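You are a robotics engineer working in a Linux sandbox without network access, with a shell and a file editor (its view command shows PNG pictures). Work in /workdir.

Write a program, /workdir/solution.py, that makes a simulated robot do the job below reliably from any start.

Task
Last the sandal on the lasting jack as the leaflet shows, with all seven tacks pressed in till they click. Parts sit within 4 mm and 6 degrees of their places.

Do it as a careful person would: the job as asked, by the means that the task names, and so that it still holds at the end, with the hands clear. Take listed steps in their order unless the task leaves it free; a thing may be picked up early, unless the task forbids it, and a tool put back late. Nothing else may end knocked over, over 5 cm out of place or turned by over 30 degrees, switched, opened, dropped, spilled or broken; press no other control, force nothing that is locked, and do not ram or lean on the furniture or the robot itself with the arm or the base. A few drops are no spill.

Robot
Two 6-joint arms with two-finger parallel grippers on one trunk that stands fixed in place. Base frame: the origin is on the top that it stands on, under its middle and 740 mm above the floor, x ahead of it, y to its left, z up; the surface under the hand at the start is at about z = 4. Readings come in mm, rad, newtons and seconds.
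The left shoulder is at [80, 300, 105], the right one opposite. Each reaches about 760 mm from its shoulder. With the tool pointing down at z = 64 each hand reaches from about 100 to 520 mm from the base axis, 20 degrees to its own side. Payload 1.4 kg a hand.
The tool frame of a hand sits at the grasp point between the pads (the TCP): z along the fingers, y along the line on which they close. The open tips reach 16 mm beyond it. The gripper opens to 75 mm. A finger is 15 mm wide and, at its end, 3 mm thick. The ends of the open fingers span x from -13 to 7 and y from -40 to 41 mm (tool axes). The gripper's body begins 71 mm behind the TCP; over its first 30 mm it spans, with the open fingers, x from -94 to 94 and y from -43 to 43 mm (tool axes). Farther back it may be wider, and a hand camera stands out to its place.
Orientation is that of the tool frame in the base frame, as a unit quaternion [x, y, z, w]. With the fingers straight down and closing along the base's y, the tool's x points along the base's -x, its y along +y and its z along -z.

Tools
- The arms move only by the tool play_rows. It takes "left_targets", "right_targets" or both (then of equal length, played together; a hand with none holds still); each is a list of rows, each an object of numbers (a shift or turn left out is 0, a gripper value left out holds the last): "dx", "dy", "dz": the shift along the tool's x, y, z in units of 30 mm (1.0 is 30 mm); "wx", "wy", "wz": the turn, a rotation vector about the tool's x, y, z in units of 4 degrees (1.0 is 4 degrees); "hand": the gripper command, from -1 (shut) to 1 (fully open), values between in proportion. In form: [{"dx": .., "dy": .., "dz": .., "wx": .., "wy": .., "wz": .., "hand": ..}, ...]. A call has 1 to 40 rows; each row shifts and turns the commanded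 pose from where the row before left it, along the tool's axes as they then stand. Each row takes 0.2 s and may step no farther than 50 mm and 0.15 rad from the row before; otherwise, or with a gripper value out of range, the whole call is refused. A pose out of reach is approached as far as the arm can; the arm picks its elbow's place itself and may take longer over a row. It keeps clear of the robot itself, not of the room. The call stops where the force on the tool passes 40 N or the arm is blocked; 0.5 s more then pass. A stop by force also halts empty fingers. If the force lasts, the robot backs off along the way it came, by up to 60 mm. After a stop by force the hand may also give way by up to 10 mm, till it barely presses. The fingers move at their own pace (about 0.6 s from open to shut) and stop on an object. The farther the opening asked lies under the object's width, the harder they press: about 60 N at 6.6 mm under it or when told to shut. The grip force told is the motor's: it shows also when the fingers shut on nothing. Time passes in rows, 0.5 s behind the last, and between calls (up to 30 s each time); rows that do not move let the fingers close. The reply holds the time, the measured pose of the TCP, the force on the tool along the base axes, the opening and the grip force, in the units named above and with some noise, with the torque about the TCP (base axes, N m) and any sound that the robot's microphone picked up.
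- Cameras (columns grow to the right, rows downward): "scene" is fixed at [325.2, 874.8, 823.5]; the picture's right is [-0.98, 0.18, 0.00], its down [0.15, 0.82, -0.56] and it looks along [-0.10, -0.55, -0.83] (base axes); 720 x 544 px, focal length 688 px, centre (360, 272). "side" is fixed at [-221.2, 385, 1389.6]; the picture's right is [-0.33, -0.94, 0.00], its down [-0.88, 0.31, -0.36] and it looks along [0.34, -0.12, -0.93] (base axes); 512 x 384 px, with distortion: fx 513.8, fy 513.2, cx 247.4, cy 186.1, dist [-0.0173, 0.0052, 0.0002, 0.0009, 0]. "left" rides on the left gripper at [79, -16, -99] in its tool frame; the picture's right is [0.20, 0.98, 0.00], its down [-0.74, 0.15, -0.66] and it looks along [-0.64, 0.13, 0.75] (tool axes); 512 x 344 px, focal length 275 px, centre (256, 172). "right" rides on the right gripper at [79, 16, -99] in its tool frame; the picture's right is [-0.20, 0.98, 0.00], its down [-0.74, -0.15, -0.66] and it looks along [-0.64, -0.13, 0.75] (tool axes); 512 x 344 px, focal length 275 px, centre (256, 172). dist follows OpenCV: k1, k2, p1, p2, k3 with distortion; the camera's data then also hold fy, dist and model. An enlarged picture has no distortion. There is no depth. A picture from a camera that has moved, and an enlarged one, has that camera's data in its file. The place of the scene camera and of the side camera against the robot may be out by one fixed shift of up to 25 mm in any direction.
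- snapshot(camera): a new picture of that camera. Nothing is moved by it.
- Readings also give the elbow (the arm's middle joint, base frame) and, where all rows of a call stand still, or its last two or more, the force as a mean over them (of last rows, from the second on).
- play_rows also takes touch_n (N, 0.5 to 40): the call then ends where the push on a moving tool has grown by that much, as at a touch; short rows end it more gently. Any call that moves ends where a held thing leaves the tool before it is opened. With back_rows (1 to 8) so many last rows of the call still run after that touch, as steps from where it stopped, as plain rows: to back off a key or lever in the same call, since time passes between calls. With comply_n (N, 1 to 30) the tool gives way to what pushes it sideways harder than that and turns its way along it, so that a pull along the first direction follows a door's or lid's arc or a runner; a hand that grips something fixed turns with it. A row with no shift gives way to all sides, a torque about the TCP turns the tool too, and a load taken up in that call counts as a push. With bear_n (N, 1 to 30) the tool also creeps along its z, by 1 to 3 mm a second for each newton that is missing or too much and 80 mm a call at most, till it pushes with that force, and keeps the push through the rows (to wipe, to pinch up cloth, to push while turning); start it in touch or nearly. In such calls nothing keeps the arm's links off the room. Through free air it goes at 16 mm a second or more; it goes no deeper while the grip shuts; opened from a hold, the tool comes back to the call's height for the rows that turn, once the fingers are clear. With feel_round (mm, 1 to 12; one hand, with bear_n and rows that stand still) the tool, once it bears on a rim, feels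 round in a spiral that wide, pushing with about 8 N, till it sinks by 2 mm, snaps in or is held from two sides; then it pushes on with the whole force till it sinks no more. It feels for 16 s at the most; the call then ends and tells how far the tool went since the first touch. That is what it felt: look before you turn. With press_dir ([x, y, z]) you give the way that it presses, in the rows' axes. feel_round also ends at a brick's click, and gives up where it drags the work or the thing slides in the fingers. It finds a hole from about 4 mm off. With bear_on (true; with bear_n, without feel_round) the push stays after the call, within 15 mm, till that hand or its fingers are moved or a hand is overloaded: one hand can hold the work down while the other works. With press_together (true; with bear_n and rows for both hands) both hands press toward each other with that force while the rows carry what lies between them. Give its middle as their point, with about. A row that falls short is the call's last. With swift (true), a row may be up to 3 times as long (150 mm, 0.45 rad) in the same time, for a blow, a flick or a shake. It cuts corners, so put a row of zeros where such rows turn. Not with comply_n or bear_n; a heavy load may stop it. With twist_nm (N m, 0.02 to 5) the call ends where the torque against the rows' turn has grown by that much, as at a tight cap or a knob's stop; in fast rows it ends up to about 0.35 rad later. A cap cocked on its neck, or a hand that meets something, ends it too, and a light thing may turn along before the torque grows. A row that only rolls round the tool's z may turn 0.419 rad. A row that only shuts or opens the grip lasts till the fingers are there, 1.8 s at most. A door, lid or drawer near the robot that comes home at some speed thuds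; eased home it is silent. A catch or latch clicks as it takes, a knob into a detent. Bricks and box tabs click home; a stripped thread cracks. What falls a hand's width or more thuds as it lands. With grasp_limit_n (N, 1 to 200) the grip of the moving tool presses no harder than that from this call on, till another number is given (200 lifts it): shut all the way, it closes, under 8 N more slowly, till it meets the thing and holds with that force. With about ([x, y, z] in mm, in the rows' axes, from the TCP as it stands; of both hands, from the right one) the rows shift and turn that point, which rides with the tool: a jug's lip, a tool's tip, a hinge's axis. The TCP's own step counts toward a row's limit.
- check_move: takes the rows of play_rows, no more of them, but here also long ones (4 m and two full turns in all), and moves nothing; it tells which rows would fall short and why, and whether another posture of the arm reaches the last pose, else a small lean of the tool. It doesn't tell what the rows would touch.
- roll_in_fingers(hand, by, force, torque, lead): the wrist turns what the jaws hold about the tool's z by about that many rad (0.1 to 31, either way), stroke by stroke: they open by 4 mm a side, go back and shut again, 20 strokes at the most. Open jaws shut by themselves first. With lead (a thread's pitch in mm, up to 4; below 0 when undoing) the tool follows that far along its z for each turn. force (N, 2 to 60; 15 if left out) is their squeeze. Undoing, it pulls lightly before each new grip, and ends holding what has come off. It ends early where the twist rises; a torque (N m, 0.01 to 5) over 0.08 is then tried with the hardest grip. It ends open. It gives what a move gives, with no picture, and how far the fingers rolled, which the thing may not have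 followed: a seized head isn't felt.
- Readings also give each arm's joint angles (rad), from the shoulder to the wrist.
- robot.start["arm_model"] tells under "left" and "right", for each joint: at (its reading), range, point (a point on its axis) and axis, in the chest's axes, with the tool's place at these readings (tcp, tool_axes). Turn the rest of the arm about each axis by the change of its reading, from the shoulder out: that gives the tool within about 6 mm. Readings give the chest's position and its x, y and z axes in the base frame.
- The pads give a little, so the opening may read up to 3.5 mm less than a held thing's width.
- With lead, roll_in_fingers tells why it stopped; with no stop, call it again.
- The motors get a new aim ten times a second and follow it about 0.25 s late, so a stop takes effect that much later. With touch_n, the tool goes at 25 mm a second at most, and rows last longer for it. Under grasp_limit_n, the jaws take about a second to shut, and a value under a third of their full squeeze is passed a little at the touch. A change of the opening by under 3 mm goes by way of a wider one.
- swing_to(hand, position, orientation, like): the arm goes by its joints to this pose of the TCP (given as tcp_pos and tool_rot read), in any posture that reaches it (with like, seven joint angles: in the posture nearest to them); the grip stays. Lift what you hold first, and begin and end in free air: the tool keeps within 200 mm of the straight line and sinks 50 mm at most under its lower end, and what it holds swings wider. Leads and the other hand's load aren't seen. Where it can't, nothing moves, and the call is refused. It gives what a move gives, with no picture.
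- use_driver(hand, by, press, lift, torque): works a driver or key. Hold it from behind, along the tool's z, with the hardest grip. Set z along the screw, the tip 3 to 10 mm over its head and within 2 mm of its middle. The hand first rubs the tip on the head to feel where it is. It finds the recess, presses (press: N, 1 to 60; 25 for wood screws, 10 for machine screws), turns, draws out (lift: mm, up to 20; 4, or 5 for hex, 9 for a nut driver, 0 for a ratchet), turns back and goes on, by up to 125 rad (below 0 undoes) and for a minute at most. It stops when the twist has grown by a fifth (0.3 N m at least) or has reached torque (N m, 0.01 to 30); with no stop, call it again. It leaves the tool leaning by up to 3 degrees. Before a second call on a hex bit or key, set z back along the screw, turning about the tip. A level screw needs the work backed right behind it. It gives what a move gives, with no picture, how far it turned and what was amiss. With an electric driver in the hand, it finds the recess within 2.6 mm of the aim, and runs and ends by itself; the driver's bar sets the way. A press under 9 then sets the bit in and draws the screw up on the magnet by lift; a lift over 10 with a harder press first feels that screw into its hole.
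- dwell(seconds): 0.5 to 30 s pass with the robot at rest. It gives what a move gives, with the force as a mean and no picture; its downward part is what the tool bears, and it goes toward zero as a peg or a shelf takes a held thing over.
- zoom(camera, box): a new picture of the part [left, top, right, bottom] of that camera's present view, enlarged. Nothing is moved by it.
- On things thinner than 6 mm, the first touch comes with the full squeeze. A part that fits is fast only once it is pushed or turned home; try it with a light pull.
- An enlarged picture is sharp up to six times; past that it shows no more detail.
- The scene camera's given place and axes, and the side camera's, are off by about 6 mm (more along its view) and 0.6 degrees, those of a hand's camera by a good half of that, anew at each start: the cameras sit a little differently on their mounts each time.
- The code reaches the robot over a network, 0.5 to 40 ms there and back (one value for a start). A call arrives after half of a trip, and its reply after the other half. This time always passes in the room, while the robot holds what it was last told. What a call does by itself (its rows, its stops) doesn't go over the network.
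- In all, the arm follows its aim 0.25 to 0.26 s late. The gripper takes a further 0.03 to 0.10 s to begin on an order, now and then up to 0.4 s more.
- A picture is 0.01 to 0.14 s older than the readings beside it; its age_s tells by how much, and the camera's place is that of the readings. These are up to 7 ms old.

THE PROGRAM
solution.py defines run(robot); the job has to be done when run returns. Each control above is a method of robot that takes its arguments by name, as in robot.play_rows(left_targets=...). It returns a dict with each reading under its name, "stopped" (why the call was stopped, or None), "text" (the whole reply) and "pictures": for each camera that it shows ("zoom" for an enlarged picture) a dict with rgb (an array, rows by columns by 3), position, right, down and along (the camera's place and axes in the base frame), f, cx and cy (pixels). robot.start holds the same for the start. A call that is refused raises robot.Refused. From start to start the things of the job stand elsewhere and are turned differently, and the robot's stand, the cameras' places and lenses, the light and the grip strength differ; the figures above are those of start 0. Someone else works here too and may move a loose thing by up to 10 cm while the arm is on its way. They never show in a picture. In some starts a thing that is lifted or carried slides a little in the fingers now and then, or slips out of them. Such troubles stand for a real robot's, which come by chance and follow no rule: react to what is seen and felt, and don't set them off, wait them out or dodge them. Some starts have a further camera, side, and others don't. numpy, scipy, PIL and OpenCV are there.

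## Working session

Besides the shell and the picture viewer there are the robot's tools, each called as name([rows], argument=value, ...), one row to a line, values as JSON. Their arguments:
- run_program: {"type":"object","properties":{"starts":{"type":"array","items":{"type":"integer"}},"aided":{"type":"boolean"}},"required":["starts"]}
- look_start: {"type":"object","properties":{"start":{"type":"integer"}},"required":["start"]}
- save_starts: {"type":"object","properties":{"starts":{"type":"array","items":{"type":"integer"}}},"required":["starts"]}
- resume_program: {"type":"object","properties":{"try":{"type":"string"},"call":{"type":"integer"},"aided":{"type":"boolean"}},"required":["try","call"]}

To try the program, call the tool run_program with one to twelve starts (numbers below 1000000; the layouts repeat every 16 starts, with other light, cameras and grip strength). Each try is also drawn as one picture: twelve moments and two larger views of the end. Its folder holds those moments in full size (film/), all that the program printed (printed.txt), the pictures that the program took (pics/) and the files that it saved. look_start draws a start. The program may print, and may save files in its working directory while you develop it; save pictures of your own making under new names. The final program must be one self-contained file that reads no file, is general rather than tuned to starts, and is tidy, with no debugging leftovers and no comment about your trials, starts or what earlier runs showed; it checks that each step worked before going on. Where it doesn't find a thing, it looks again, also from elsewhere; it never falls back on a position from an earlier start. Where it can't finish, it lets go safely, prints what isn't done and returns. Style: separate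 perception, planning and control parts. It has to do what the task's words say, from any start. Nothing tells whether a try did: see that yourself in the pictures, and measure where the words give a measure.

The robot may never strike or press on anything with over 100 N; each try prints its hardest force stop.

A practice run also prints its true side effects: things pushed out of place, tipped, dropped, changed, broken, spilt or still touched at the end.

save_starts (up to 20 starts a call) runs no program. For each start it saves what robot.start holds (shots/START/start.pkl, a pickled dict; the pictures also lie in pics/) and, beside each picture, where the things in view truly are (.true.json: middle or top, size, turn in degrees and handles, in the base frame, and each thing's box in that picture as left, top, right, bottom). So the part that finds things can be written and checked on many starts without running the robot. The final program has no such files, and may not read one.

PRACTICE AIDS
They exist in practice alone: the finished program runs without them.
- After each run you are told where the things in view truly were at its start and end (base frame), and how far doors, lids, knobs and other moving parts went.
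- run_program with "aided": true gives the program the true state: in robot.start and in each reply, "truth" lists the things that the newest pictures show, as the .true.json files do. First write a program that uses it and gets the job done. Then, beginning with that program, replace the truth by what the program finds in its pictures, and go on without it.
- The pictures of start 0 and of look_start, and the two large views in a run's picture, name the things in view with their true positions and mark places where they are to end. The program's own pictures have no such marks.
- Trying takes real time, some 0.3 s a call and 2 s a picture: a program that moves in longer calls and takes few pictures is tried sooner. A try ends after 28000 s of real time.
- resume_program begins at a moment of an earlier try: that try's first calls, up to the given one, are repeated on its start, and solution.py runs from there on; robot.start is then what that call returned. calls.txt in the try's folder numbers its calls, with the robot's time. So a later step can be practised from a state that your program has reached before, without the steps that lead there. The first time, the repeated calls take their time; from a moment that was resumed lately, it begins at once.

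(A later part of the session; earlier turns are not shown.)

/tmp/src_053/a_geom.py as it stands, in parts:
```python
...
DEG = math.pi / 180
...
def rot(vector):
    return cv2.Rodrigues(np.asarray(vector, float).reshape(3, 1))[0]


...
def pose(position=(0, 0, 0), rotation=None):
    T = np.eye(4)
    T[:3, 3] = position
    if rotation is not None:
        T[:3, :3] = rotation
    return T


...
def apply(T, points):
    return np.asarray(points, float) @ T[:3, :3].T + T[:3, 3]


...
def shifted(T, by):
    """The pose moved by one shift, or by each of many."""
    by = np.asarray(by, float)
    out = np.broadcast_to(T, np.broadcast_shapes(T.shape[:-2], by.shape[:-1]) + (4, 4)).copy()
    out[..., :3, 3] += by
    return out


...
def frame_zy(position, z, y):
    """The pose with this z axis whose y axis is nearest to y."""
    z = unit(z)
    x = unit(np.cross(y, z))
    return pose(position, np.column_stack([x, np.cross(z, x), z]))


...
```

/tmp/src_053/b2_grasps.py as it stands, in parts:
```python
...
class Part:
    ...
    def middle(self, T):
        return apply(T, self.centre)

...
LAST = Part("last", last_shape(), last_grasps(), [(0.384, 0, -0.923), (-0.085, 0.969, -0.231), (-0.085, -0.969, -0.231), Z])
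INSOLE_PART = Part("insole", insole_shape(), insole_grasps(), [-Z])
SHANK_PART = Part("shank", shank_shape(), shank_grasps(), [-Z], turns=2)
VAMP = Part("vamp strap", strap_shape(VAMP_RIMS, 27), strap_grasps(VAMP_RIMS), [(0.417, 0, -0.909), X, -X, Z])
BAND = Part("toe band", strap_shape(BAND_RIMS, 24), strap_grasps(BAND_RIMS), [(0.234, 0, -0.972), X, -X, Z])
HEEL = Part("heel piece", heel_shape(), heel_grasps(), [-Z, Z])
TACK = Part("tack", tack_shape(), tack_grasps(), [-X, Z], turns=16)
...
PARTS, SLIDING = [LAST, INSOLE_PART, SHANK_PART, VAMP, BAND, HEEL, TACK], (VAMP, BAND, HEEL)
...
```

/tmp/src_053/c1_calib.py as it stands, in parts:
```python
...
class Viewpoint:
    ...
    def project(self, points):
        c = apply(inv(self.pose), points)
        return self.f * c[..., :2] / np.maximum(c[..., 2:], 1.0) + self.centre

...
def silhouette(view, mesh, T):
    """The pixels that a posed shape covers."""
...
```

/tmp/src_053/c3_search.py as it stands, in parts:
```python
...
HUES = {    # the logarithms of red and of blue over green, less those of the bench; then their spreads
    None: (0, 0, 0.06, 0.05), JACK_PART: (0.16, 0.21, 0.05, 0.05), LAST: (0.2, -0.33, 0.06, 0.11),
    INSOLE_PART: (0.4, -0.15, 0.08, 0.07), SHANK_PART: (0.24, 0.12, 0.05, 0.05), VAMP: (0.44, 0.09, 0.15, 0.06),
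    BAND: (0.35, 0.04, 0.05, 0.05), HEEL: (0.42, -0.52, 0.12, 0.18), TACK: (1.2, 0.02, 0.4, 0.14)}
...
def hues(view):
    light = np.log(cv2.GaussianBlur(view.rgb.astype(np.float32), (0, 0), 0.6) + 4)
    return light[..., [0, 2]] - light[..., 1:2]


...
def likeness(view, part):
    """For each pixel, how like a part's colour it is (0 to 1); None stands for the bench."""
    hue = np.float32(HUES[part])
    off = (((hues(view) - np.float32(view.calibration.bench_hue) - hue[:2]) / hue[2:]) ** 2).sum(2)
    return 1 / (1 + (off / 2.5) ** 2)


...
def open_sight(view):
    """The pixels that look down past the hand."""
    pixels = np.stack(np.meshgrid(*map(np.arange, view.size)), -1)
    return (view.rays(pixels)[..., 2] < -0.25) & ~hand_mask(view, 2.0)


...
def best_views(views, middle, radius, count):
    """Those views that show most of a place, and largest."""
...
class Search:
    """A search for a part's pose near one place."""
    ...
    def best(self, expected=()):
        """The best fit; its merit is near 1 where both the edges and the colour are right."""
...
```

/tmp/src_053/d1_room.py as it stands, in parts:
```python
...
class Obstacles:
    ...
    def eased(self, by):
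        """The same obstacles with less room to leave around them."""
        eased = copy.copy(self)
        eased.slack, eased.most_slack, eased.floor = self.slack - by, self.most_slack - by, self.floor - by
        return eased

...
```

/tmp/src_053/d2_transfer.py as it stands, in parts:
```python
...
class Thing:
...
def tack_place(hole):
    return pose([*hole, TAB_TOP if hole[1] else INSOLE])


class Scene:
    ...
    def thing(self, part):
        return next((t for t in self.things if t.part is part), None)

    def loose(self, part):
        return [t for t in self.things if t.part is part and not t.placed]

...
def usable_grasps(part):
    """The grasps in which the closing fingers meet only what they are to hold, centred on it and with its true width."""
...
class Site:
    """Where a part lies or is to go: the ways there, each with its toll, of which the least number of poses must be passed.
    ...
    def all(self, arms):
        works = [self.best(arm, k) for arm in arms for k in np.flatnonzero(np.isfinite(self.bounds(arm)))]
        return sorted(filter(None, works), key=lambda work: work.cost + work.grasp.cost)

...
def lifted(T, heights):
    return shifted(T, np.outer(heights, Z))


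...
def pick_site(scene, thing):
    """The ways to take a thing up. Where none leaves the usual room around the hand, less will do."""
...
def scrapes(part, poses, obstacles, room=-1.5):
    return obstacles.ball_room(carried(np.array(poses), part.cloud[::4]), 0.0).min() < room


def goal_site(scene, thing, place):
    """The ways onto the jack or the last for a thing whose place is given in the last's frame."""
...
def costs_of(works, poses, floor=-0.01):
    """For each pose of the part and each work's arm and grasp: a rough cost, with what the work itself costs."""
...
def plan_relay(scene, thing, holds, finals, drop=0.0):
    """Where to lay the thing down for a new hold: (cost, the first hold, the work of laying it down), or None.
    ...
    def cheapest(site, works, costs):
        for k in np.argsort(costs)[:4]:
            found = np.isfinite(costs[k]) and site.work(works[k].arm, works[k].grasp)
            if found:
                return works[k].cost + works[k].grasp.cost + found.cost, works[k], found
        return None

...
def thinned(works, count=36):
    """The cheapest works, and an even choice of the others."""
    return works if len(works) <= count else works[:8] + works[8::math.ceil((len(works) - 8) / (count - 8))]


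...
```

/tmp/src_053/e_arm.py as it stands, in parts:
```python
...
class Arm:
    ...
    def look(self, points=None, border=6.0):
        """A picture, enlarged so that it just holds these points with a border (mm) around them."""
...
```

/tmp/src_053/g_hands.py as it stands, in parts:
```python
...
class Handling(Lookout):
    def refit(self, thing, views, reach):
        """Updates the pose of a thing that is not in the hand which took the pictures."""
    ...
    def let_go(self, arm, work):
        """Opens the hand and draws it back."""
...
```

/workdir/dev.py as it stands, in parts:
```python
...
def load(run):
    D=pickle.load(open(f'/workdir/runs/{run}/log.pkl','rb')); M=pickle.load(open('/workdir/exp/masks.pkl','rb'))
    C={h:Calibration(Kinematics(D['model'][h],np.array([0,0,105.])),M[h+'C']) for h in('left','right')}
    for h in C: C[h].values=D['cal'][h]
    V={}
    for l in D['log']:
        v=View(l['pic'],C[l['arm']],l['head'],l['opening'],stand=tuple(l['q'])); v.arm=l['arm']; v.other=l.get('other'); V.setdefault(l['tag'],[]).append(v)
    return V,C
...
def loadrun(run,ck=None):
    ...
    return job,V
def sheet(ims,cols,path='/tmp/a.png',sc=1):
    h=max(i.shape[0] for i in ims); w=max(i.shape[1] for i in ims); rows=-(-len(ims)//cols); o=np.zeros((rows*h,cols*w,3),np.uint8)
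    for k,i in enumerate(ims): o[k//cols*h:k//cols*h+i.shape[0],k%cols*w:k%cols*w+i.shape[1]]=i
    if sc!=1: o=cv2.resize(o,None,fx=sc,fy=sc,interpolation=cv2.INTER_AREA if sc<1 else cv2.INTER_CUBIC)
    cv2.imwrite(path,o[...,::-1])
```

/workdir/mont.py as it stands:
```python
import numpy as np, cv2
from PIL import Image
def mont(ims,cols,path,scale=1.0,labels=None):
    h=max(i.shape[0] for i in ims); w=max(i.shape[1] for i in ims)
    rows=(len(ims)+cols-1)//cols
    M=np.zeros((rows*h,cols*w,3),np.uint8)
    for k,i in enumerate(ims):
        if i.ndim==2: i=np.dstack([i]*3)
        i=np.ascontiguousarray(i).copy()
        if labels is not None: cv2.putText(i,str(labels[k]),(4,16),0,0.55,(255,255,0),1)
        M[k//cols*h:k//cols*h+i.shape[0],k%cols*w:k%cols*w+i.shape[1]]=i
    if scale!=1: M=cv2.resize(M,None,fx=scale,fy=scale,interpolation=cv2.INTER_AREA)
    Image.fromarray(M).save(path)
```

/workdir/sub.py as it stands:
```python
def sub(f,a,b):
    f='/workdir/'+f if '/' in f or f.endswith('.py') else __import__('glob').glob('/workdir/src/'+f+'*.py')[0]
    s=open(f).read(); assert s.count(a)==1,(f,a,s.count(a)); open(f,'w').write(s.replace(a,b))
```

```bash
cd /workdir && tail -3 runs/049_start44/printed.txt | cut -c1-300; grep -h "PICK tack\|LAY tack\|ASIDE tack\|DONE\|GAVE" runs/049_start44/log.txt | cut -c1-200 | head -40; grep -n "FINGER_CORNERS\s*=\|FINGER_SECTIONS\s*=\|FINGERTIP" src/*.py | head; grep -n -A8 "^FINGER_SECTIONS" src/*.py
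```

```text
GAVE UP no hold on the tack suits its place
  83  224s cpu104| SET ASIDE tack
  83  224s cpu105| PICK tack right width 11.9 open 35.9 cost 0.17+0.90 [-0.18  0.28 -0.94]
  91  253s cpu106| LAY tack [152.78  -0.09   5.93]
  99  264s cpu112| SET ASIDE tack
  99  264s cpu113| PICK tack right width 11.9 open 35.9 cost 0.24+0.22 [-0.35  0.57 -0.75]
 111  285s cpu114| LAY tack [465.63  56.53   5.93]
 323  580s cpu144| PICK tack left width 11.9 open 35.9 cost 0.22+0.90 [ 0.07  0.33 -0.94]
 364  626s cpu151| PICK tack left width 11.9 open 35.9 cost 0.66+0.90 [-0.35 -0.04 -0.94]
 475  795s cpu170| PICK tack right width 11.9 open 35.9 cost 0.20+0.22 [ 0.32  0.58 -0.75]
 483  806s cpu170| LAY tack [153.51  71.9    5.93]
 496  821s cpu171| PICK tack left width 11.9 open 35.9 cost 0.28+0.90 [-0.18 -0.3  -0.94]
 568  901s cpu184| PICK tack left width 11.9 open 35.9 cost 0.18+0.22 [ 0.5   0.43 -0.75]
 576  912s cpu185| LAY tack [393.01  19.75   5.93]
 586  930s cpu185| PICK tack right width 11.9 open 35.9 cost 0.20+0.90 [-0.17  0.31 -0.93]
 663 1031s cpu202| PICK tack right width 11.9 open 35.9 cost 0.18+0.22 [ 0.67  0.14 -0.73]
 674 1046s cpu202| LAY tack [153.51  71.9    5.93]
 689 1067s cpu203| PICK tack left width 11.9 open 35.9 cost 0.24+0.90 [-0.18 -0.29 -0.94]
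 728 1130s cpu223| PICK tack left width 26.0 open 38.0 cost 0.89+8.21 [ 0.32 -0.12 -0.94]
 738 1146s cpu228| PICK tack left width 2.6 open 26.6 cost 0.41+2.92 [ 0.71 -0.01 -0.71]
 746 1161s cpu229| SET ASIDE tack
 746 1161s cpu229| LAY tack [152.28  -0.99  12.14]
 753 1174s cpu229| PICK tack left width 11.9 open 35.9 cost 0.10+0.51 [-0.01 -0.02 -1.  ]
 761 1183s cpu230| SET ASIDE tack
 761 1183s cpu230| LAY tack [152.28  -1.    12.2 ]
 768 1191s cpu230| PICK tack left width 11.9 open 35.9 cost 0.10+0.51 [ 0.   -0.04 -1.  ]
 778 1200s cpu231| SET ASIDE tack
 778 1200s cpu231| LAY tack [152.28  -1.    12.22]
 785 1207s cpu231| PICK tack left width 11.9 open 35.9 cost 0.09+0.51 [ 0.   -0.04 -1.  ]
 795 1215s cpu231| LAY tack [152.27  -1.01  12.24]
 806 1232s cpu233| PICK tack left width 11.9 open 35.9 cost 0.09+0.51 [ 0.   -0.05 -1.  ]
 814 1245s cpu234| SET ASIDE tack
 814 1245s cpu234| LAY tack [152.28  -1.01  12.24]
 821 1253s cpu234| PICK tack left width 11.9 open 35.9 cost 0.10+0.51 [ 0.   -0.05 -1.  ]
 832 1262s cpu235| SET ASIDE tack
 832 1262s cpu235| LAY tack [152.28  -1.    12.22]
 839 1270s cpu235| PICK tack left width 11.9 open 35.9 cost 0.10+0.51 [ 0.   -0.05 -1.  ]
 847 1278s cpu236| SET ASIDE tack
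 847 1278s cpu236| LAY tack [152.28  -1.01  12.27]
 854 1286s cpu236| PICK tack left width 11.9 open 35.9 cost 0.10+0.51 [-0.   -0.05 -1.  ]
 865 1294s cpu237| LAY tack [152.27  -1.01  12.25]
src/b1_parts.py:122:FINGER_SECTIONS = np.array([    # the room that a finger takes: z, the rear and front x, the inner and outer y
src/b1_parts.py:126:FINGER_CORNERS = np.array([(x, y, z) for z, rear, front, inner, outer in FINGER_SECTIONS
src/b1_parts.py:128:FINGERTIP, OPEN = 16.0, 75.0
src/b2_grasps.py:21:        middle = R @ [0.5, 0, min(10, FINGERTIP - reach / 2)]
src/d1_room.py:57:        beyond = np.maximum.reduce([z - FINGERTIP, -76 - z, 0.76 * (rear - x), x - front, inner - off, off - outer])
src/d1_room.py:58:        return min((beyond - self.slack[near] - 0.015 * np.maximum(FINGERTIP - z, 0)).min(), AMPLE)
src/d1_room.py:73:    heights = up[..., [0, 2]] @ FINGER_CORNERS[:, [0, 2]].T - 0.015 * (FINGERTIP - FINGER_CORNERS[:, 2])
src/d2_transfer.py:185:        between = (z < FINGERTIP) & (x > rear) & (x < front) & (np.abs(y) < grasp.width / 2 + 14)
src/b1_parts.py:122:FINGER_SECTIONS = np.array([    # the room that a finger takes: z, the rear and front x, the inner and outer y
src/b1_parts.py-123-    [16, -7, 6, 0, 2.2], [13.5, -9, 7.3, 0, 2.8], [5, -14.5, 7.4, 0, 3.6], [-2, -20, 7.4, 0, 4.6], [-12.5, -28, 7.5, 0, 6.2],
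src/b1_parts.py-124-    [-22, -36, 7.7, 0.5, 9.6], [-37, -49, 8, 1.3, 16], [-45, -61, 8, 2, 20], [-52, -90, 8, 2.5, 24], [-63, -93, 8, 2.5, 27],
src/b1_parts.py-125-    [-76, -93, 8, 2.5, 28]])
src/b1_parts.py-126-FINGER_CORNERS = np.array([(x, y, z) for z, rear, front, inner, outer in FINGER_SECTIONS
src/b1_parts.py-127-                           for x in (rear, front) for y in (inner, outer)])
src/b1_parts.py-128-FINGERTIP, OPEN = 16.0, 75.0
src/b1_parts.py-129-
src/b1_parts.py-130-
```

```bash
cd /workdir && python - <<'E'
from sub import sub
sub('d2_', '''    rests = [(rest, 0) for rest in (part.rests[:1] if part in (LAST, TACK) else part.rests[:3])]
    if not finals and part.radius < 60:
        rests.append((shifted(thing.pose, -np.r_[thing.middle[:2], thing.lowest]), 4))
    choices = [(pose(spot, rot(Z * yaw * DEG)) @ rest, cost + unsteady)
               for spot, cost in spots for rest, unsteady in rests for yaw in range(0, 360, 20)]
''','''    rests = [([rest, rest], 0) for rest in (part.rests[:1] if part in (LAST, TACK) else part.rests[:3])]    # as let go, and as settled
    if part is TACK:        # no hand can turn it all the way from its head to its side
        rests += [([part.grounded(pose(rotation=rot(Y * tilt * DEG)) @ part.rests[0]), part.rests[0]], 2.5) for tilt in (-20, -32)]
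    if not finals and part.radius < 60:
        rests.append(([part.grounded(thing.pose)] * 2, 4))
    choices = [(pose(spot, rot(Z * yaw * DEG)) @ rest, cost + unsteady)
               for spot, cost in spots for rest, unsteady in rests for yaw in range(0, 360, 20)]
''')
sub('d2_','''if not any(scrapes(part, lifted(T, [4]), near, 3.5) for near in (hard, soft))]''','''if not any(scrapes(part, lifted(T[0], [4]), near, 3.5) for near in (hard, soft))]''')
sub('d2_','''    first, second = costs_of(holds, poses, -0.01 - drop), costs_of(finals, poses) if finals else np.zeros((len(poses), 1))
''','''    first, second = costs_of(holds, poses[:, 0], -0.01 - drop), costs_of(finals, poses[:, 1]) if finals else np.zeros((len(poses), 1))
''')
sub('d2_','''        site = Site(part, [lifted(poses[n], (45, 25, 10, 0))], hard, soft, by_sight=part.radius < 60)
        again = cheapest(site, finals, second[n]) if finals else (0,)
        down = again and cheapest(site.eased(drop), holds, first[n])
''','''        let_go, settled = (Site(part, [lifted(T, (45, 25, 10, 0))], hard, soft, by_sight=part.radius < 60) for T in poses[n])
        again = cheapest(settled, finals, second[n]) if finals else (0,)
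        down = again and cheapest(let_go.eased(drop), holds, first[n])
''')
sub('d2_','''    relay = plan_relay(scene, thing, holds, finals, drop) or thing.part is TACK and plan_relay(scene, thing, holds, finals, drop + 6)
    if relay and relay[0] < 7 or thing.part in (TACK, SHANK_PART):
        return relay or None
''','''    relay = plan_relay(scene, thing, holds, finals, drop)
    if not relay and thing.part is TACK:
        return plan_relay(scene, thing, holds, finals, drop + 6)
    if relay and relay[0] < 7 or thing.part in (TACK, SHANK_PART):
        return relay
''')
sub('b2_','''        T = inv(frame_zy(self.centre, -down, Y if abs(down[1]) < 0.7 else Z))
        return shifted(T, -Z * apply(T, self.corners)[:, 2].min())
''','''        return self.grounded(inv(frame_zy(self.centre, -down, Y if abs(down[1]) < 0.7 else Z)))

    def grounded(self, T):
        """The pose, shifted till the part touches the bench with its middle over the origin."""
        return shifted(T, -np.r_[self.middle(T)[:2], apply(T, self.corners)[:, 2].min()])
''')
E
python - <<'E'
from dev import *
job,V=loadrun('053_start92','0976')
s=job.scene
t=s.loose(TACK)[0]
G=usable_grasps(TACK)
idx=lambda g:[k for k,h in enumerate(G) if np.allclose(h.pose,g.pose)][0]
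for tilt in (-20,-32): print(TACK.grounded(pose(rotation=rot(Y * tilt * DEG)) @ TACK.rests[0]).round(2))
for hole in [(210,0),(34,16),(140,27),(185,-24)]:
  goal=goal_site(s,t,tack_place(hole))
  holds=pick_site(s,t).all(s.arms); fin=goal.all(s.arms)
  for d in (0,3,6):
    t0=time.time(); r=plan_relay(s,t,thinned(holds),thinned(fin),d); print(hole,d, r and (round(r[0],1),idx(r[1].grasp),r[2].way[-1][:3,3].round(),r[2].way[-1][2,2].round(2)),round(time.time()-t0,1))
E
```

```text
[[-0.34  0.   -0.94 -0.94]
 [ 0.    1.    0.    0.  ]
 [ 0.94  0.   -0.34  9.39]
 [ 0.    0.    0.    1.  ]]
[[-0.53  0.   -0.85 -0.85]
 [ 0.    1.    0.    0.  ]
 [ 0.85  0.   -0.53 11.07]
 [ 0.    0.    0.    1.  ]]
(210, 0) 0 (np.float64(5.0), 18, array([151., -74.,  11.]), np.float64(-0.53)) 3.2
(210, 0) 3 (np.float64(4.9), 18, array([151., -74.,  11.]), np.float64(-0.53)) 1.7
(210, 0) 6 (np.float64(4.9), 18, array([151., -74.,  11.]), np.float64(-0.53)) 1.9
(34, 16) 0 (np.float64(3.9), 18, array([152.,  -2.,  11.]), np.float64(-0.53)) 0.2
(34, 16) 3 (np.float64(3.9), 18, array([152.,  -2.,  11.]), np.float64(-0.53)) 0.2
(34, 16) 6 (np.float64(3.9), 18, array([152.,  -2.,  11.]), np.float64(-0.53)) 0.2
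(140, 27) 0 (np.float64(3.9), 18, array([152.,  -2.,  11.]), np.float64(-0.53)) 0.1
(140, 27) 3 (np.float64(3.9), 18, array([152.,  -2.,  11.]), np.float64(-0.53)) 0.1
(140, 27) 6 (np.float64(3.9), 18, array([152.,  -2.,  11.]), np.float64(-0.53)) 0.1
(185, -24) 0 (np.float64(3.9), 18, array([152.,  -2.,  11.]), np.float64(-0.53)) 0.1
(185, -24) 3 (np.float64(3.9), 18, array([152.,  -2.,  11.]), np.float64(-0.53)) 0.1
(185, -24) 6 (np.float64(3.9), 18, array([152.,  -2.,  11.]), np.float64(-0.53)) 0.1
```

```bash
cd /workdir && python - <<'E'
from sub import sub
sub('d2_','''        return self.part is not TACK and all(abs(np.dot(rest[2, :3], self.pose[2, :3])) < 0.995 for rest in self.part.rests)
''','''        if self.part is TACK:
            return 0.2 < abs(self.pose[2, 2]) < 0.95
        return all(abs(np.dot(rest[2, :3], self.pose[2, :3])) < 0.995 for rest in self.part.rests)
''')
sub('g_','''        if not self.refit(thing, [arm.look(apply(thing.pose, thing.part.corners), 12)], 8):
''','''        if thing.leaning or not self.refit(thing, [arm.look(apply(thing.pose, thing.part.corners), 12)], 8):
''')
E
grep -h "STEP\|TROUBLE\|TEXT\|LAY\|ASIDE\|HAND\|PICK\|RAKE\|LOST\|examined\|found vamp\|found shank" runs/053_start71/log.txt | head -70 | cut -c1-170; ls runs/053_start71/ck | head
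```

```text
  36   58s cpu 14| STEP last None 0
  42   90s cpu 23|   found vamp strap [ 337. -162.   17.] [ 351. -186.   17.] 0.81 0.64
  42   90s cpu 24|   found vamp strap [ 323. -201.   12.] [ 344. -189.   17.] 0.62 0.45
  42   90s cpu 26|   found vamp strap [550. 201.  32.] [598. 234. 121.] 0.23 0.22
  42   90s cpu 28|   found vamp strap [417. 128.  27.] [407. 161.  52.] 0.39 0.08
  46  114s cpu 30|   examined vamp strap [ 351. -186.   17.] [ 353. -186.   15.] 0.78 0.56
  46  114s cpu 32|   found shank [547. 203.  22.] [555. 203.  45.] 0.79 0.59
  46  114s cpu 32|   found shank [ 20. 265.  27.] [ 23. 266.  33.] 0.41 0.05
  46  114s cpu 33|   found shank [438. 117.   2.] [424. 125.  23.] 0.45 0.18
  46  114s cpu 34|   found shank [188. -67.   7.] [ 211. -135.   44.] 0.39 0.09
  51  131s cpu 36|   examined shank [555. 203.  45.] [552. 186.   3.] 0.63 0.4
  55  145s cpu 44|   examined tack [400. 254.   7.] [398. 256.   7.] 0.89 0.91
  59  152s cpu 47|   found vamp strap [565. 207.  22.] [588. 200.  26.] 0.33 0.21
  59  152s cpu 49|   found vamp strap [ 337. -162.   17.] [ 345. -187.   24.] 0.52 0.36
  59  152s cpu 51|   found vamp strap [ 329. -204.   12.] [ 352. -187.   15.] 0.79 0.58
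  59  152s cpu 53|   found vamp strap [417. 128.  27.] [407. 161.  52.] 0.39 0.08
  59  152s cpu 55|   found vamp strap [600. 229.  32.] [658. 283.  97.] 0.26 0.3
  59  152s cpu 57|   found shank [553. 207.  12.] [552. 202.  35.] 0.48 0.36
  59  152s cpu 57|   found shank [ 20. 265.  27.] [ 23. 266.  33.] 0.41 0.05
  59  152s cpu 58|   found shank [532. 188.  32.] [555. 202.  42.] 0.49 0.36
  59  152s cpu 60|   found shank [580. 207.  32.] [561. 202.  43.] 0.52 0.43
  59  152s cpu 61|   found shank [438. 117.   2.] [424. 125.  23.] 0.45 0.18
  64  182s cpu 63|   found vamp strap [ 57. 242.   2.] [ 72. 243.  30.] 0.4 0.37
  64  182s cpu 64|   found vamp strap [-23. 303.  32.] [-30. 299.  28.] 0.49 0.21
  64  182s cpu 65|   found vamp strap [ 56. 284.   2.] [ 71. 260.  27.] 0.35 0.34
  64  182s cpu 66|   found vamp strap [  73. -273.   12.] [  46. -297.   38.] 0.6 0.45
  64  182s cpu 67|   found vamp strap [  63. -232.    2.] [  74. -271.   51.] 0.46 0.32
  64  182s cpu 69|   found vamp strap [236.  31.   2.] [274.  16.  62.] 0.65 0.58
  68  196s cpu 71|   examined vamp strap [274.  16.  62.] [270.  12.  69.] 0.5 0.36
  68  196s cpu 72|   found shank [23. 28.  7.] [38. 25. 28.] 0.3 0.36
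  68  196s cpu 72|   found shank [ 25. -32.   7.] [ 41. -40.  26.] 0.31 0.33
  68  196s cpu 73|   found shank [  98. -336.   32.] [  91. -343.    2.] 0.54 0.53
  68  196s cpu 73|   found shank [232.  73.  12.] [227.  47.  15.] 0.76 0.82
  68  196s cpu 73| STEP last None 0
  68  196s cpu 84| SET ASIDE heel piece
  69  214s cpu 85| PICK heel piece left width 57.9 open 75.0 cost 0.00+0.01 [-0.05  0.04 -1.  ]
  78  229s cpu 85| LAY heel piece [138.53  25.1   28.7 ]
  86  240s cpu 89| SET ASIDE shank
  87  250s cpu 90| PICK shank right width 64.0 open 75.0 cost 0.60+2.52 [ 0.7   0.08 -0.71]
  93  260s cpu 91|   examined shank [227.  47.  15.] [236.  31.  10.] 0.74 0.69
  93  260s cpu 91| TROUBLE the shank is not where it was
  93  260s cpu 91| STEP last None 0
 113  306s cpu 95|   found vamp strap [568. 213.  32.] [567. 192.  41.] 0.42 0.22
 113  306s cpu 97|   found vamp strap [ 331. -180.    7.] [ 348. -187.   23.] 0.55 0.4
 113  306s cpu 98|   found vamp strap [ 350. -222.   32.] [ 341. -183.   35.] 0.51 0.34
 113  306s cpu 99|   found vamp strap [413. 146.   2.] [411. 173.  34.] 0.69 0.1
 113  306s cpu100|   found shank [550. 207.  17.] [560. 212.  34.] 0.65 0.48
 113  306s cpu101|   found shank [579. 225.  27.] [561. 213.  34.] 0.64 0.47
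 113  306s cpu101|   found shank [413. 143.   2.] [416. 133.  27.] 0.89 0.54
 113  306s cpu102|   found shank [511. -35.   7.] [519. -28.   1.] 0.95 0.37
 117  320s cpu103|   examined shank [416. 133.  27.] [417. 128.   3.] 0.84 0.28
 124  340s cpu107|   found vamp strap [417. 131.  27.] [407. 168.  19.] 0.27 -0.04
 124  340s cpu109|   found vamp strap [568. 213.  32.] [567. 193.  40.] 0.4 0.22
 124  340s cpu111|   found vamp strap [ 331. -180.    7.] [ 348. -187.   23.] 0.55 0.4
 124  340s cpu113|   found vamp strap [ 350. -222.   32.] [ 341. -183.   35.] 0.51 0.34
 124  340s cpu115|   found vamp strap [600. 241.  32.] [617. 217.  36.] 0.28 0.09
 124  340s cpu116|   found shank [550. 207.  17.] [553. 189.   2.] 0.59 0.33
 124  340s cpu117|   found shank [579. 225.  27.] [592. 226.  59.] 0.55 0.3
 124  340s cpu118|   found shank [ 105. -354.   32.] [ 114. -386.   75.] 0.79 0.63
 124  340s cpu119|   found shank [508. -44.  17.] [526. -27.  24.] 0.51 0.08
 124  340s cpu120|   found shank [417. 128.  32.] [417. 129.   3.] 0.49 0.14
 128  371s cpu122|   examined shank [ 114. -386.   75.] [  90. -364.   33.] 0.2 0.25
 132  378s cpu124|   found vamp strap [ 57. 248.   7.] [ 71. 247.  26.] 0.39 0.37
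 132  378s cpu125|   found vamp strap [ 53. 290.   2.] [ 57. 277.  13.] 0.35 0.35
 132  378s cpu126|   found vamp strap [  75. -354.   22.] [  87. -336.   25.] 0.31 0.23
 132  378s cpu128|   found vamp strap [560. -96.   7.] [ 551. -111.   29.] 0.45 0.43
 132  378s cpu130|   found vamp strap [  69. -235.    2.] [  86. -254.   29.] 0.39 0.35
 132  378s cpu131|   found vamp strap [  76. -276.    7.] [  87. -289.   29.] 0.45 0.4
 136  392s cpu133|   examined vamp strap [ 551. -111.   29.] [ 553. -118.   33.] 0.42 0.26
 136  392s cpu134|   found shank [ 19. -35.   2.] [ 28. -39.  31.] 0.47 0.35
0068.pkl
0093.pkl
0142.pkl
0169.pkl
0194.pkl
0214.pkl
0237.pkl
0256.pkl
0267.pkl
0285.pkl
```

```bash
cd /workdir && python - <<'E'
from dev import *
job,V=loadrun('053_start71','0068')
m=np.array([353,-186,15.])
vs=best_views([v for v in V if v.call<=68],m,40,6)
ims=[]
for v in vs:
    p=v.project(m[None])[0]; r=int(80*v.f/np.linalg.norm(v.pose[:3,3]-m))
    M=np.array([[200/r,0,200-p[0]*200/r],[0,200/r,200-p[1]*200/r]])
    im=cv2.warpAffine(v.rgb,M,(400,400),flags=cv2.INTER_CUBIC)
    lk=cv2.warpAffine(likeness(v,VAMP),M,(400,400))
    cv2.putText(im,str(v.call),(5,20),0,0.6,(255,255,0),1)
    ims.append(np.vstack([im,np.repeat((lk*255).astype(np.uint8)[...,None],3,2)]))
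    print(v.call, v.calibration.bench_hue, (hues(v)[int(p[1]),int(p[0])]-v.calibration.bench_hue))
from PIL import Image
Image.fromarray(np.hstack(ims[:4])).save('/tmp/a.png')
E
```

```text
44 [-0.2  -0.23] [ 0.1  -0.02]
46 [-0.2  -0.23] [0.06 0.01]
32 [-0.2  -0.23] [ 0.02 -0.03]
26 [-0.2  -0.23] [ 0.04 -0.02]
59 [-0.25 -0.21] [0.07 0.  ]
28 [-0.2  -0.23] [ 0.04 -0.  ]
```

View /tmp/a.png

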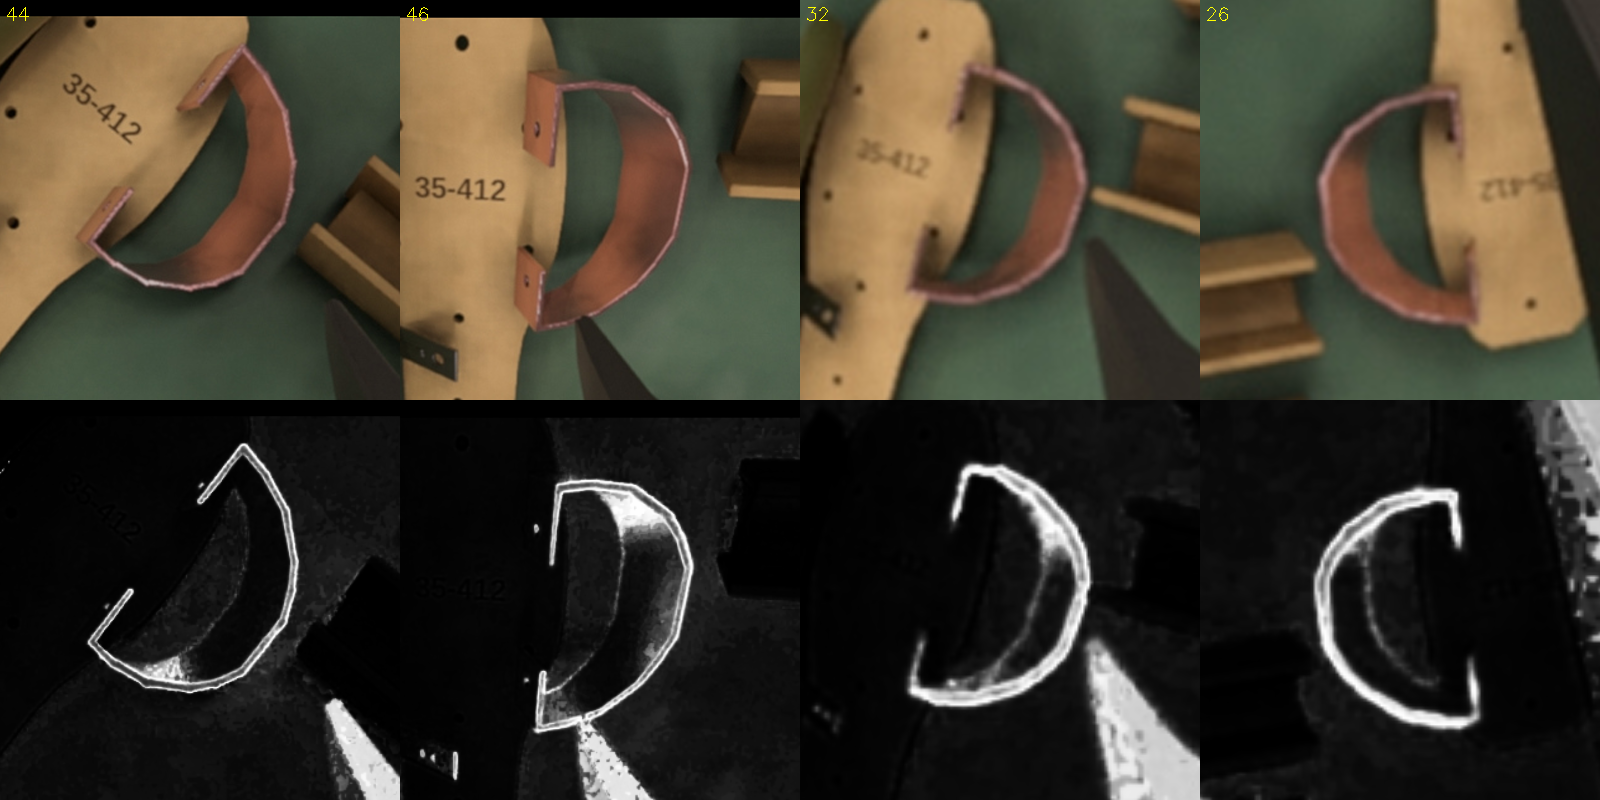

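```bash
cd /workdir && cat > /tmp/hue.py <<'E'
from dev import *
import pickle
runs=sorted(d.split('/')[-1] for d in glob.glob('/workdir/runs/05[0-3]_start*'))
print(runs)
H={p.name:[] for p in PARTS}
for r in runs:
    cks=sorted(glob.glob(f'/workdir/runs/{r}/ck/*.pkl'))
    if not cks: continue
    ck=cks[0].split('/')[-1][:4]
    try: job,V=loadrun(r,ck)
    except Exception as e: print(r,e); continue
    s=job.scene; V=[v for v in V if v.call<=int(ck)]
    things=list(s.things)
    if r=='053_start71':
        things=[t for t in things if t.part is not SHANK_PART]
        f=Search(VAMP,np.array([353,-186,15.]),V).best(); things.append(Thing(VAMP,f.pose))
    for t in things:
        if t.part in (TACK,LAST,INSOLE_PART): continue
        for v in best_views(V,t.middle,t.part.radius,4):
            m=cv2.erode(silhouette(v,t.part.mesh,t.pose).astype(np.uint8),np.ones((3,3)))>0
            m&=open_sight(v)
            for o in things:
                if o.part is LAST: m&=~silhouette(v,o.part.mesh,o.pose)
            h=hues(v)[m]-v.calibration.bench_hue
            if len(h): H[t.part.name].append((r,h[np.random.randint(len(h),size=300)]))
    del job,V
pickle.dump(H,open('/tmp/H.pkl','wb'))
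E
PYTHONPATH=/workdir python /tmp/hue.py; python - <<'E'
from dev import *
H=pickle.load(open('/tmp/H.pkl','rb'))
ims=[]
for p in (VAMP,SHANK_PART,BAND,HEEL):
    h=np.concatenate([a for r,a in H[p.name]])
    c,_,_=np.histogram2d(h[:,1],h[:,0],bins=(100,100),range=((-1.3,0.5),(-0.4,1.4)))
    im=np.repeat((np.log1p(c)/np.log1p(c.max())*255).astype(np.uint8)[::-1,:,None],3,2); im=cv2.resize(im,None,fx=4.5,fy=4.5,interpolation=cv2.INTER_NEAREST)
    P=lambda r,b:(int((r+0.4)*250),int((0.5-b)*250))
    for q,(r,b,sr,sb) in HUES.items():
        cv2.ellipse(im,P(r,b),(int(sr*1.58*250),int(sb*1.58*250)),0,0,360,(255,0,0) if q is p else (0,160,255),1)
        cv2.putText(im,q.name[:4] if q else 'bench',P(r,b),0,0.35,(0,255,0),1)
    for x in (0,0.5,1): cv2.putText(im,str(x),P(x,-1.27),0,0.4,(255,255,0),1)
    for y in (0,-0.5,-1): cv2.putText(im,str(y),P(-0.39,y),0,0.4,(255,255,0),1)
    cv2.putText(im,p.name,(5,15),0,0.5,(255,255,0),1); ims.append(im)
from PIL import Image
Image.fromarray(np.hstack(ims)).save('/tmp/a.png')
h=np.concatenate([a for r,a in H['vamp strap'] if r=='053_start71']); print(np.percentile(h,[10,25,50,75,90],axis=0))
E
```

```text
Traceback (most recent call last):
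  File "/tmp/hue.py", line 1, in <module>
    from dev import *
  File "/workdir/dev.py", line 3, in <module>
    from mont import mont
  File "/workdir/mont.py", line 1, in <module>
    import numpy as np, cv2
ModuleNotFoundError: No module named 'cv2'
Traceback (most recent call last):
  File "<stdin>", line 2, in <module>
FileNotFoundError: [Errno 2] No such file or directory: '/tmp/H.pkl'
```

View /tmp/a.png

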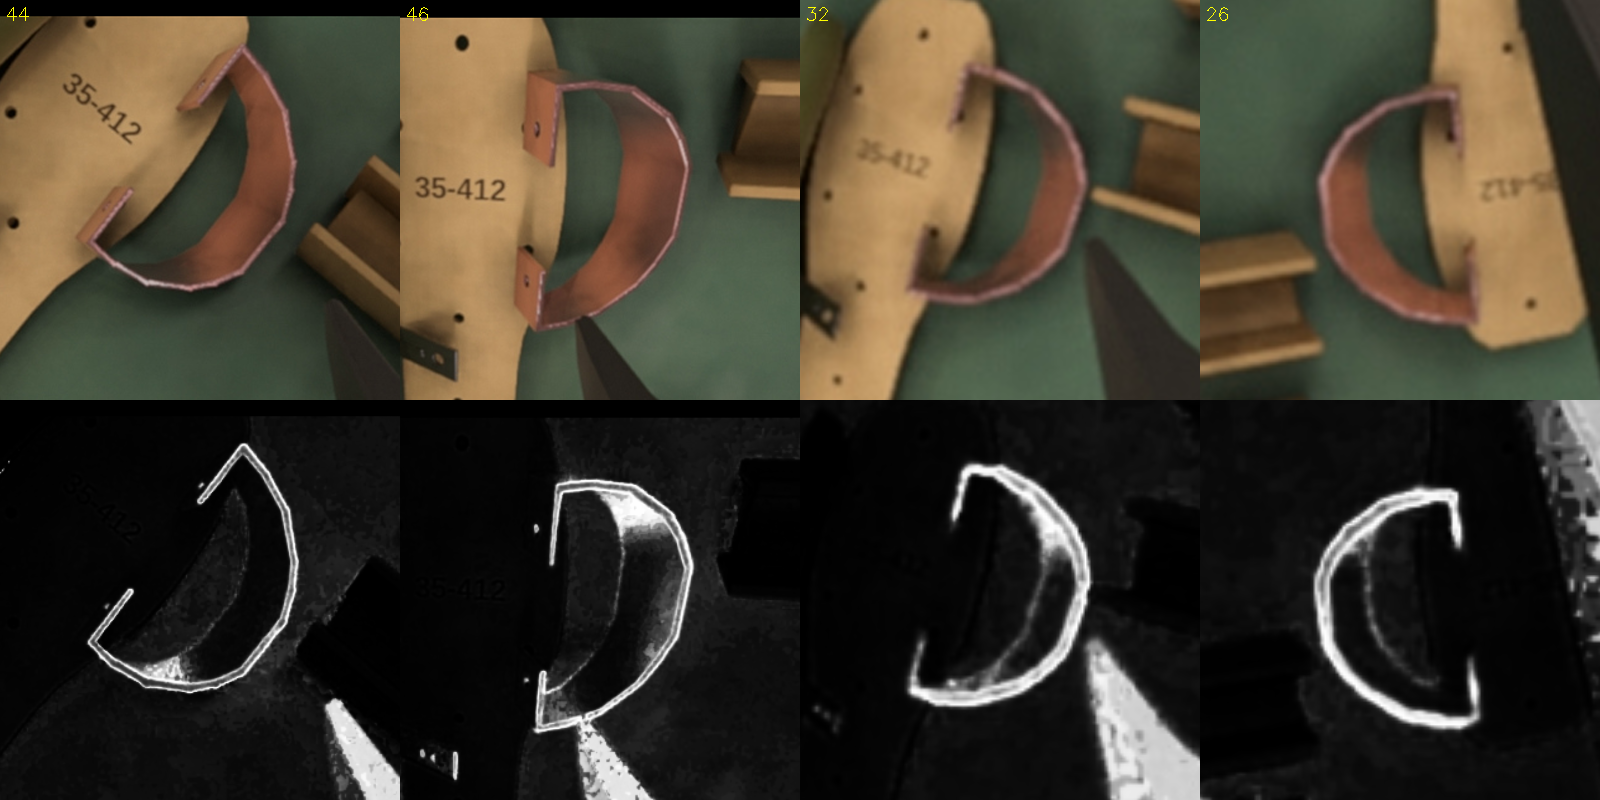

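```bash
cd /workdir && python - < /tmp/hue.py; python - <<'E'
from dev import *
H=pickle.load(open('/tmp/H.pkl','rb'))
ims=[]
for p in (VAMP,SHANK_PART,BAND,HEEL):
    h=np.concatenate([a for r,a in H[p.name]])
    c,_,_=np.histogram2d(h[:,1],h[:,0],bins=(100,100),range=((-1.3,0.5),(-0.4,1.4)))
    im=np.repeat((np.log1p(c)/np.log1p(c.max())*255).astype(np.uint8)[::-1,:,None],3,2); im=cv2.resize(im,None,fx=4.5,fy=4.5,interpolation=cv2.INTER_NEAREST)
    P=lambda r,b:(int((r+0.4)*250),int((0.5-b)*250))
    for q,(r,b,sr,sb) in HUES.items():
        cv2.ellipse(im,P(r,b),(int(sr*1.58*250),int(sb*1.58*250)),0,0,360,(255,0,0) if q is p else (0,160,255),1)
        cv2.putText(im,q.name[:4] if q else 'bench',P(r,b),0,0.35,(0,255,0),1)
    for x in (0,0.5,1): cv2.putText(im,str(x),P(x,-1.27),0,0.4,(255,255,0),1)
    for y in (0,-0.5,-1): cv2.putText(im,str(y),P(-0.39,y),0,0.4,(255,255,0),1)
    cv2.putText(im,p.name,(5,15),0,0.5,(255,255,0),1); ims.append(im)
from PIL import Image
Image.fromarray(np.hstack(ims)).save('/tmp/a.png')
h=np.concatenate([a for r,a in H['vamp strap'] if r=='053_start71']); print(np.percentile(h,[10,25,50,75,90],axis=0))
E
```

```text
['050_start53', '050_start55', '050_start56', '050_start57', '050_start58', '050_start59', '050_start62', '050_start63', '051_start59', '052_start53', '052_start55', '052_start64', '052_start65', '052_start67', '052_start68', '052_start76', '052_start77', '053_start66', '053_start69', '053_start70', '053_start71', '053_start74', '053_start78', '053_start80', '053_start92']
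[[ 0.43 -0.13]
 [ 0.54 -0.09]
 [ 0.65 -0.04]
 [ 0.7   0.04]
 [ 0.71  0.14]]
```

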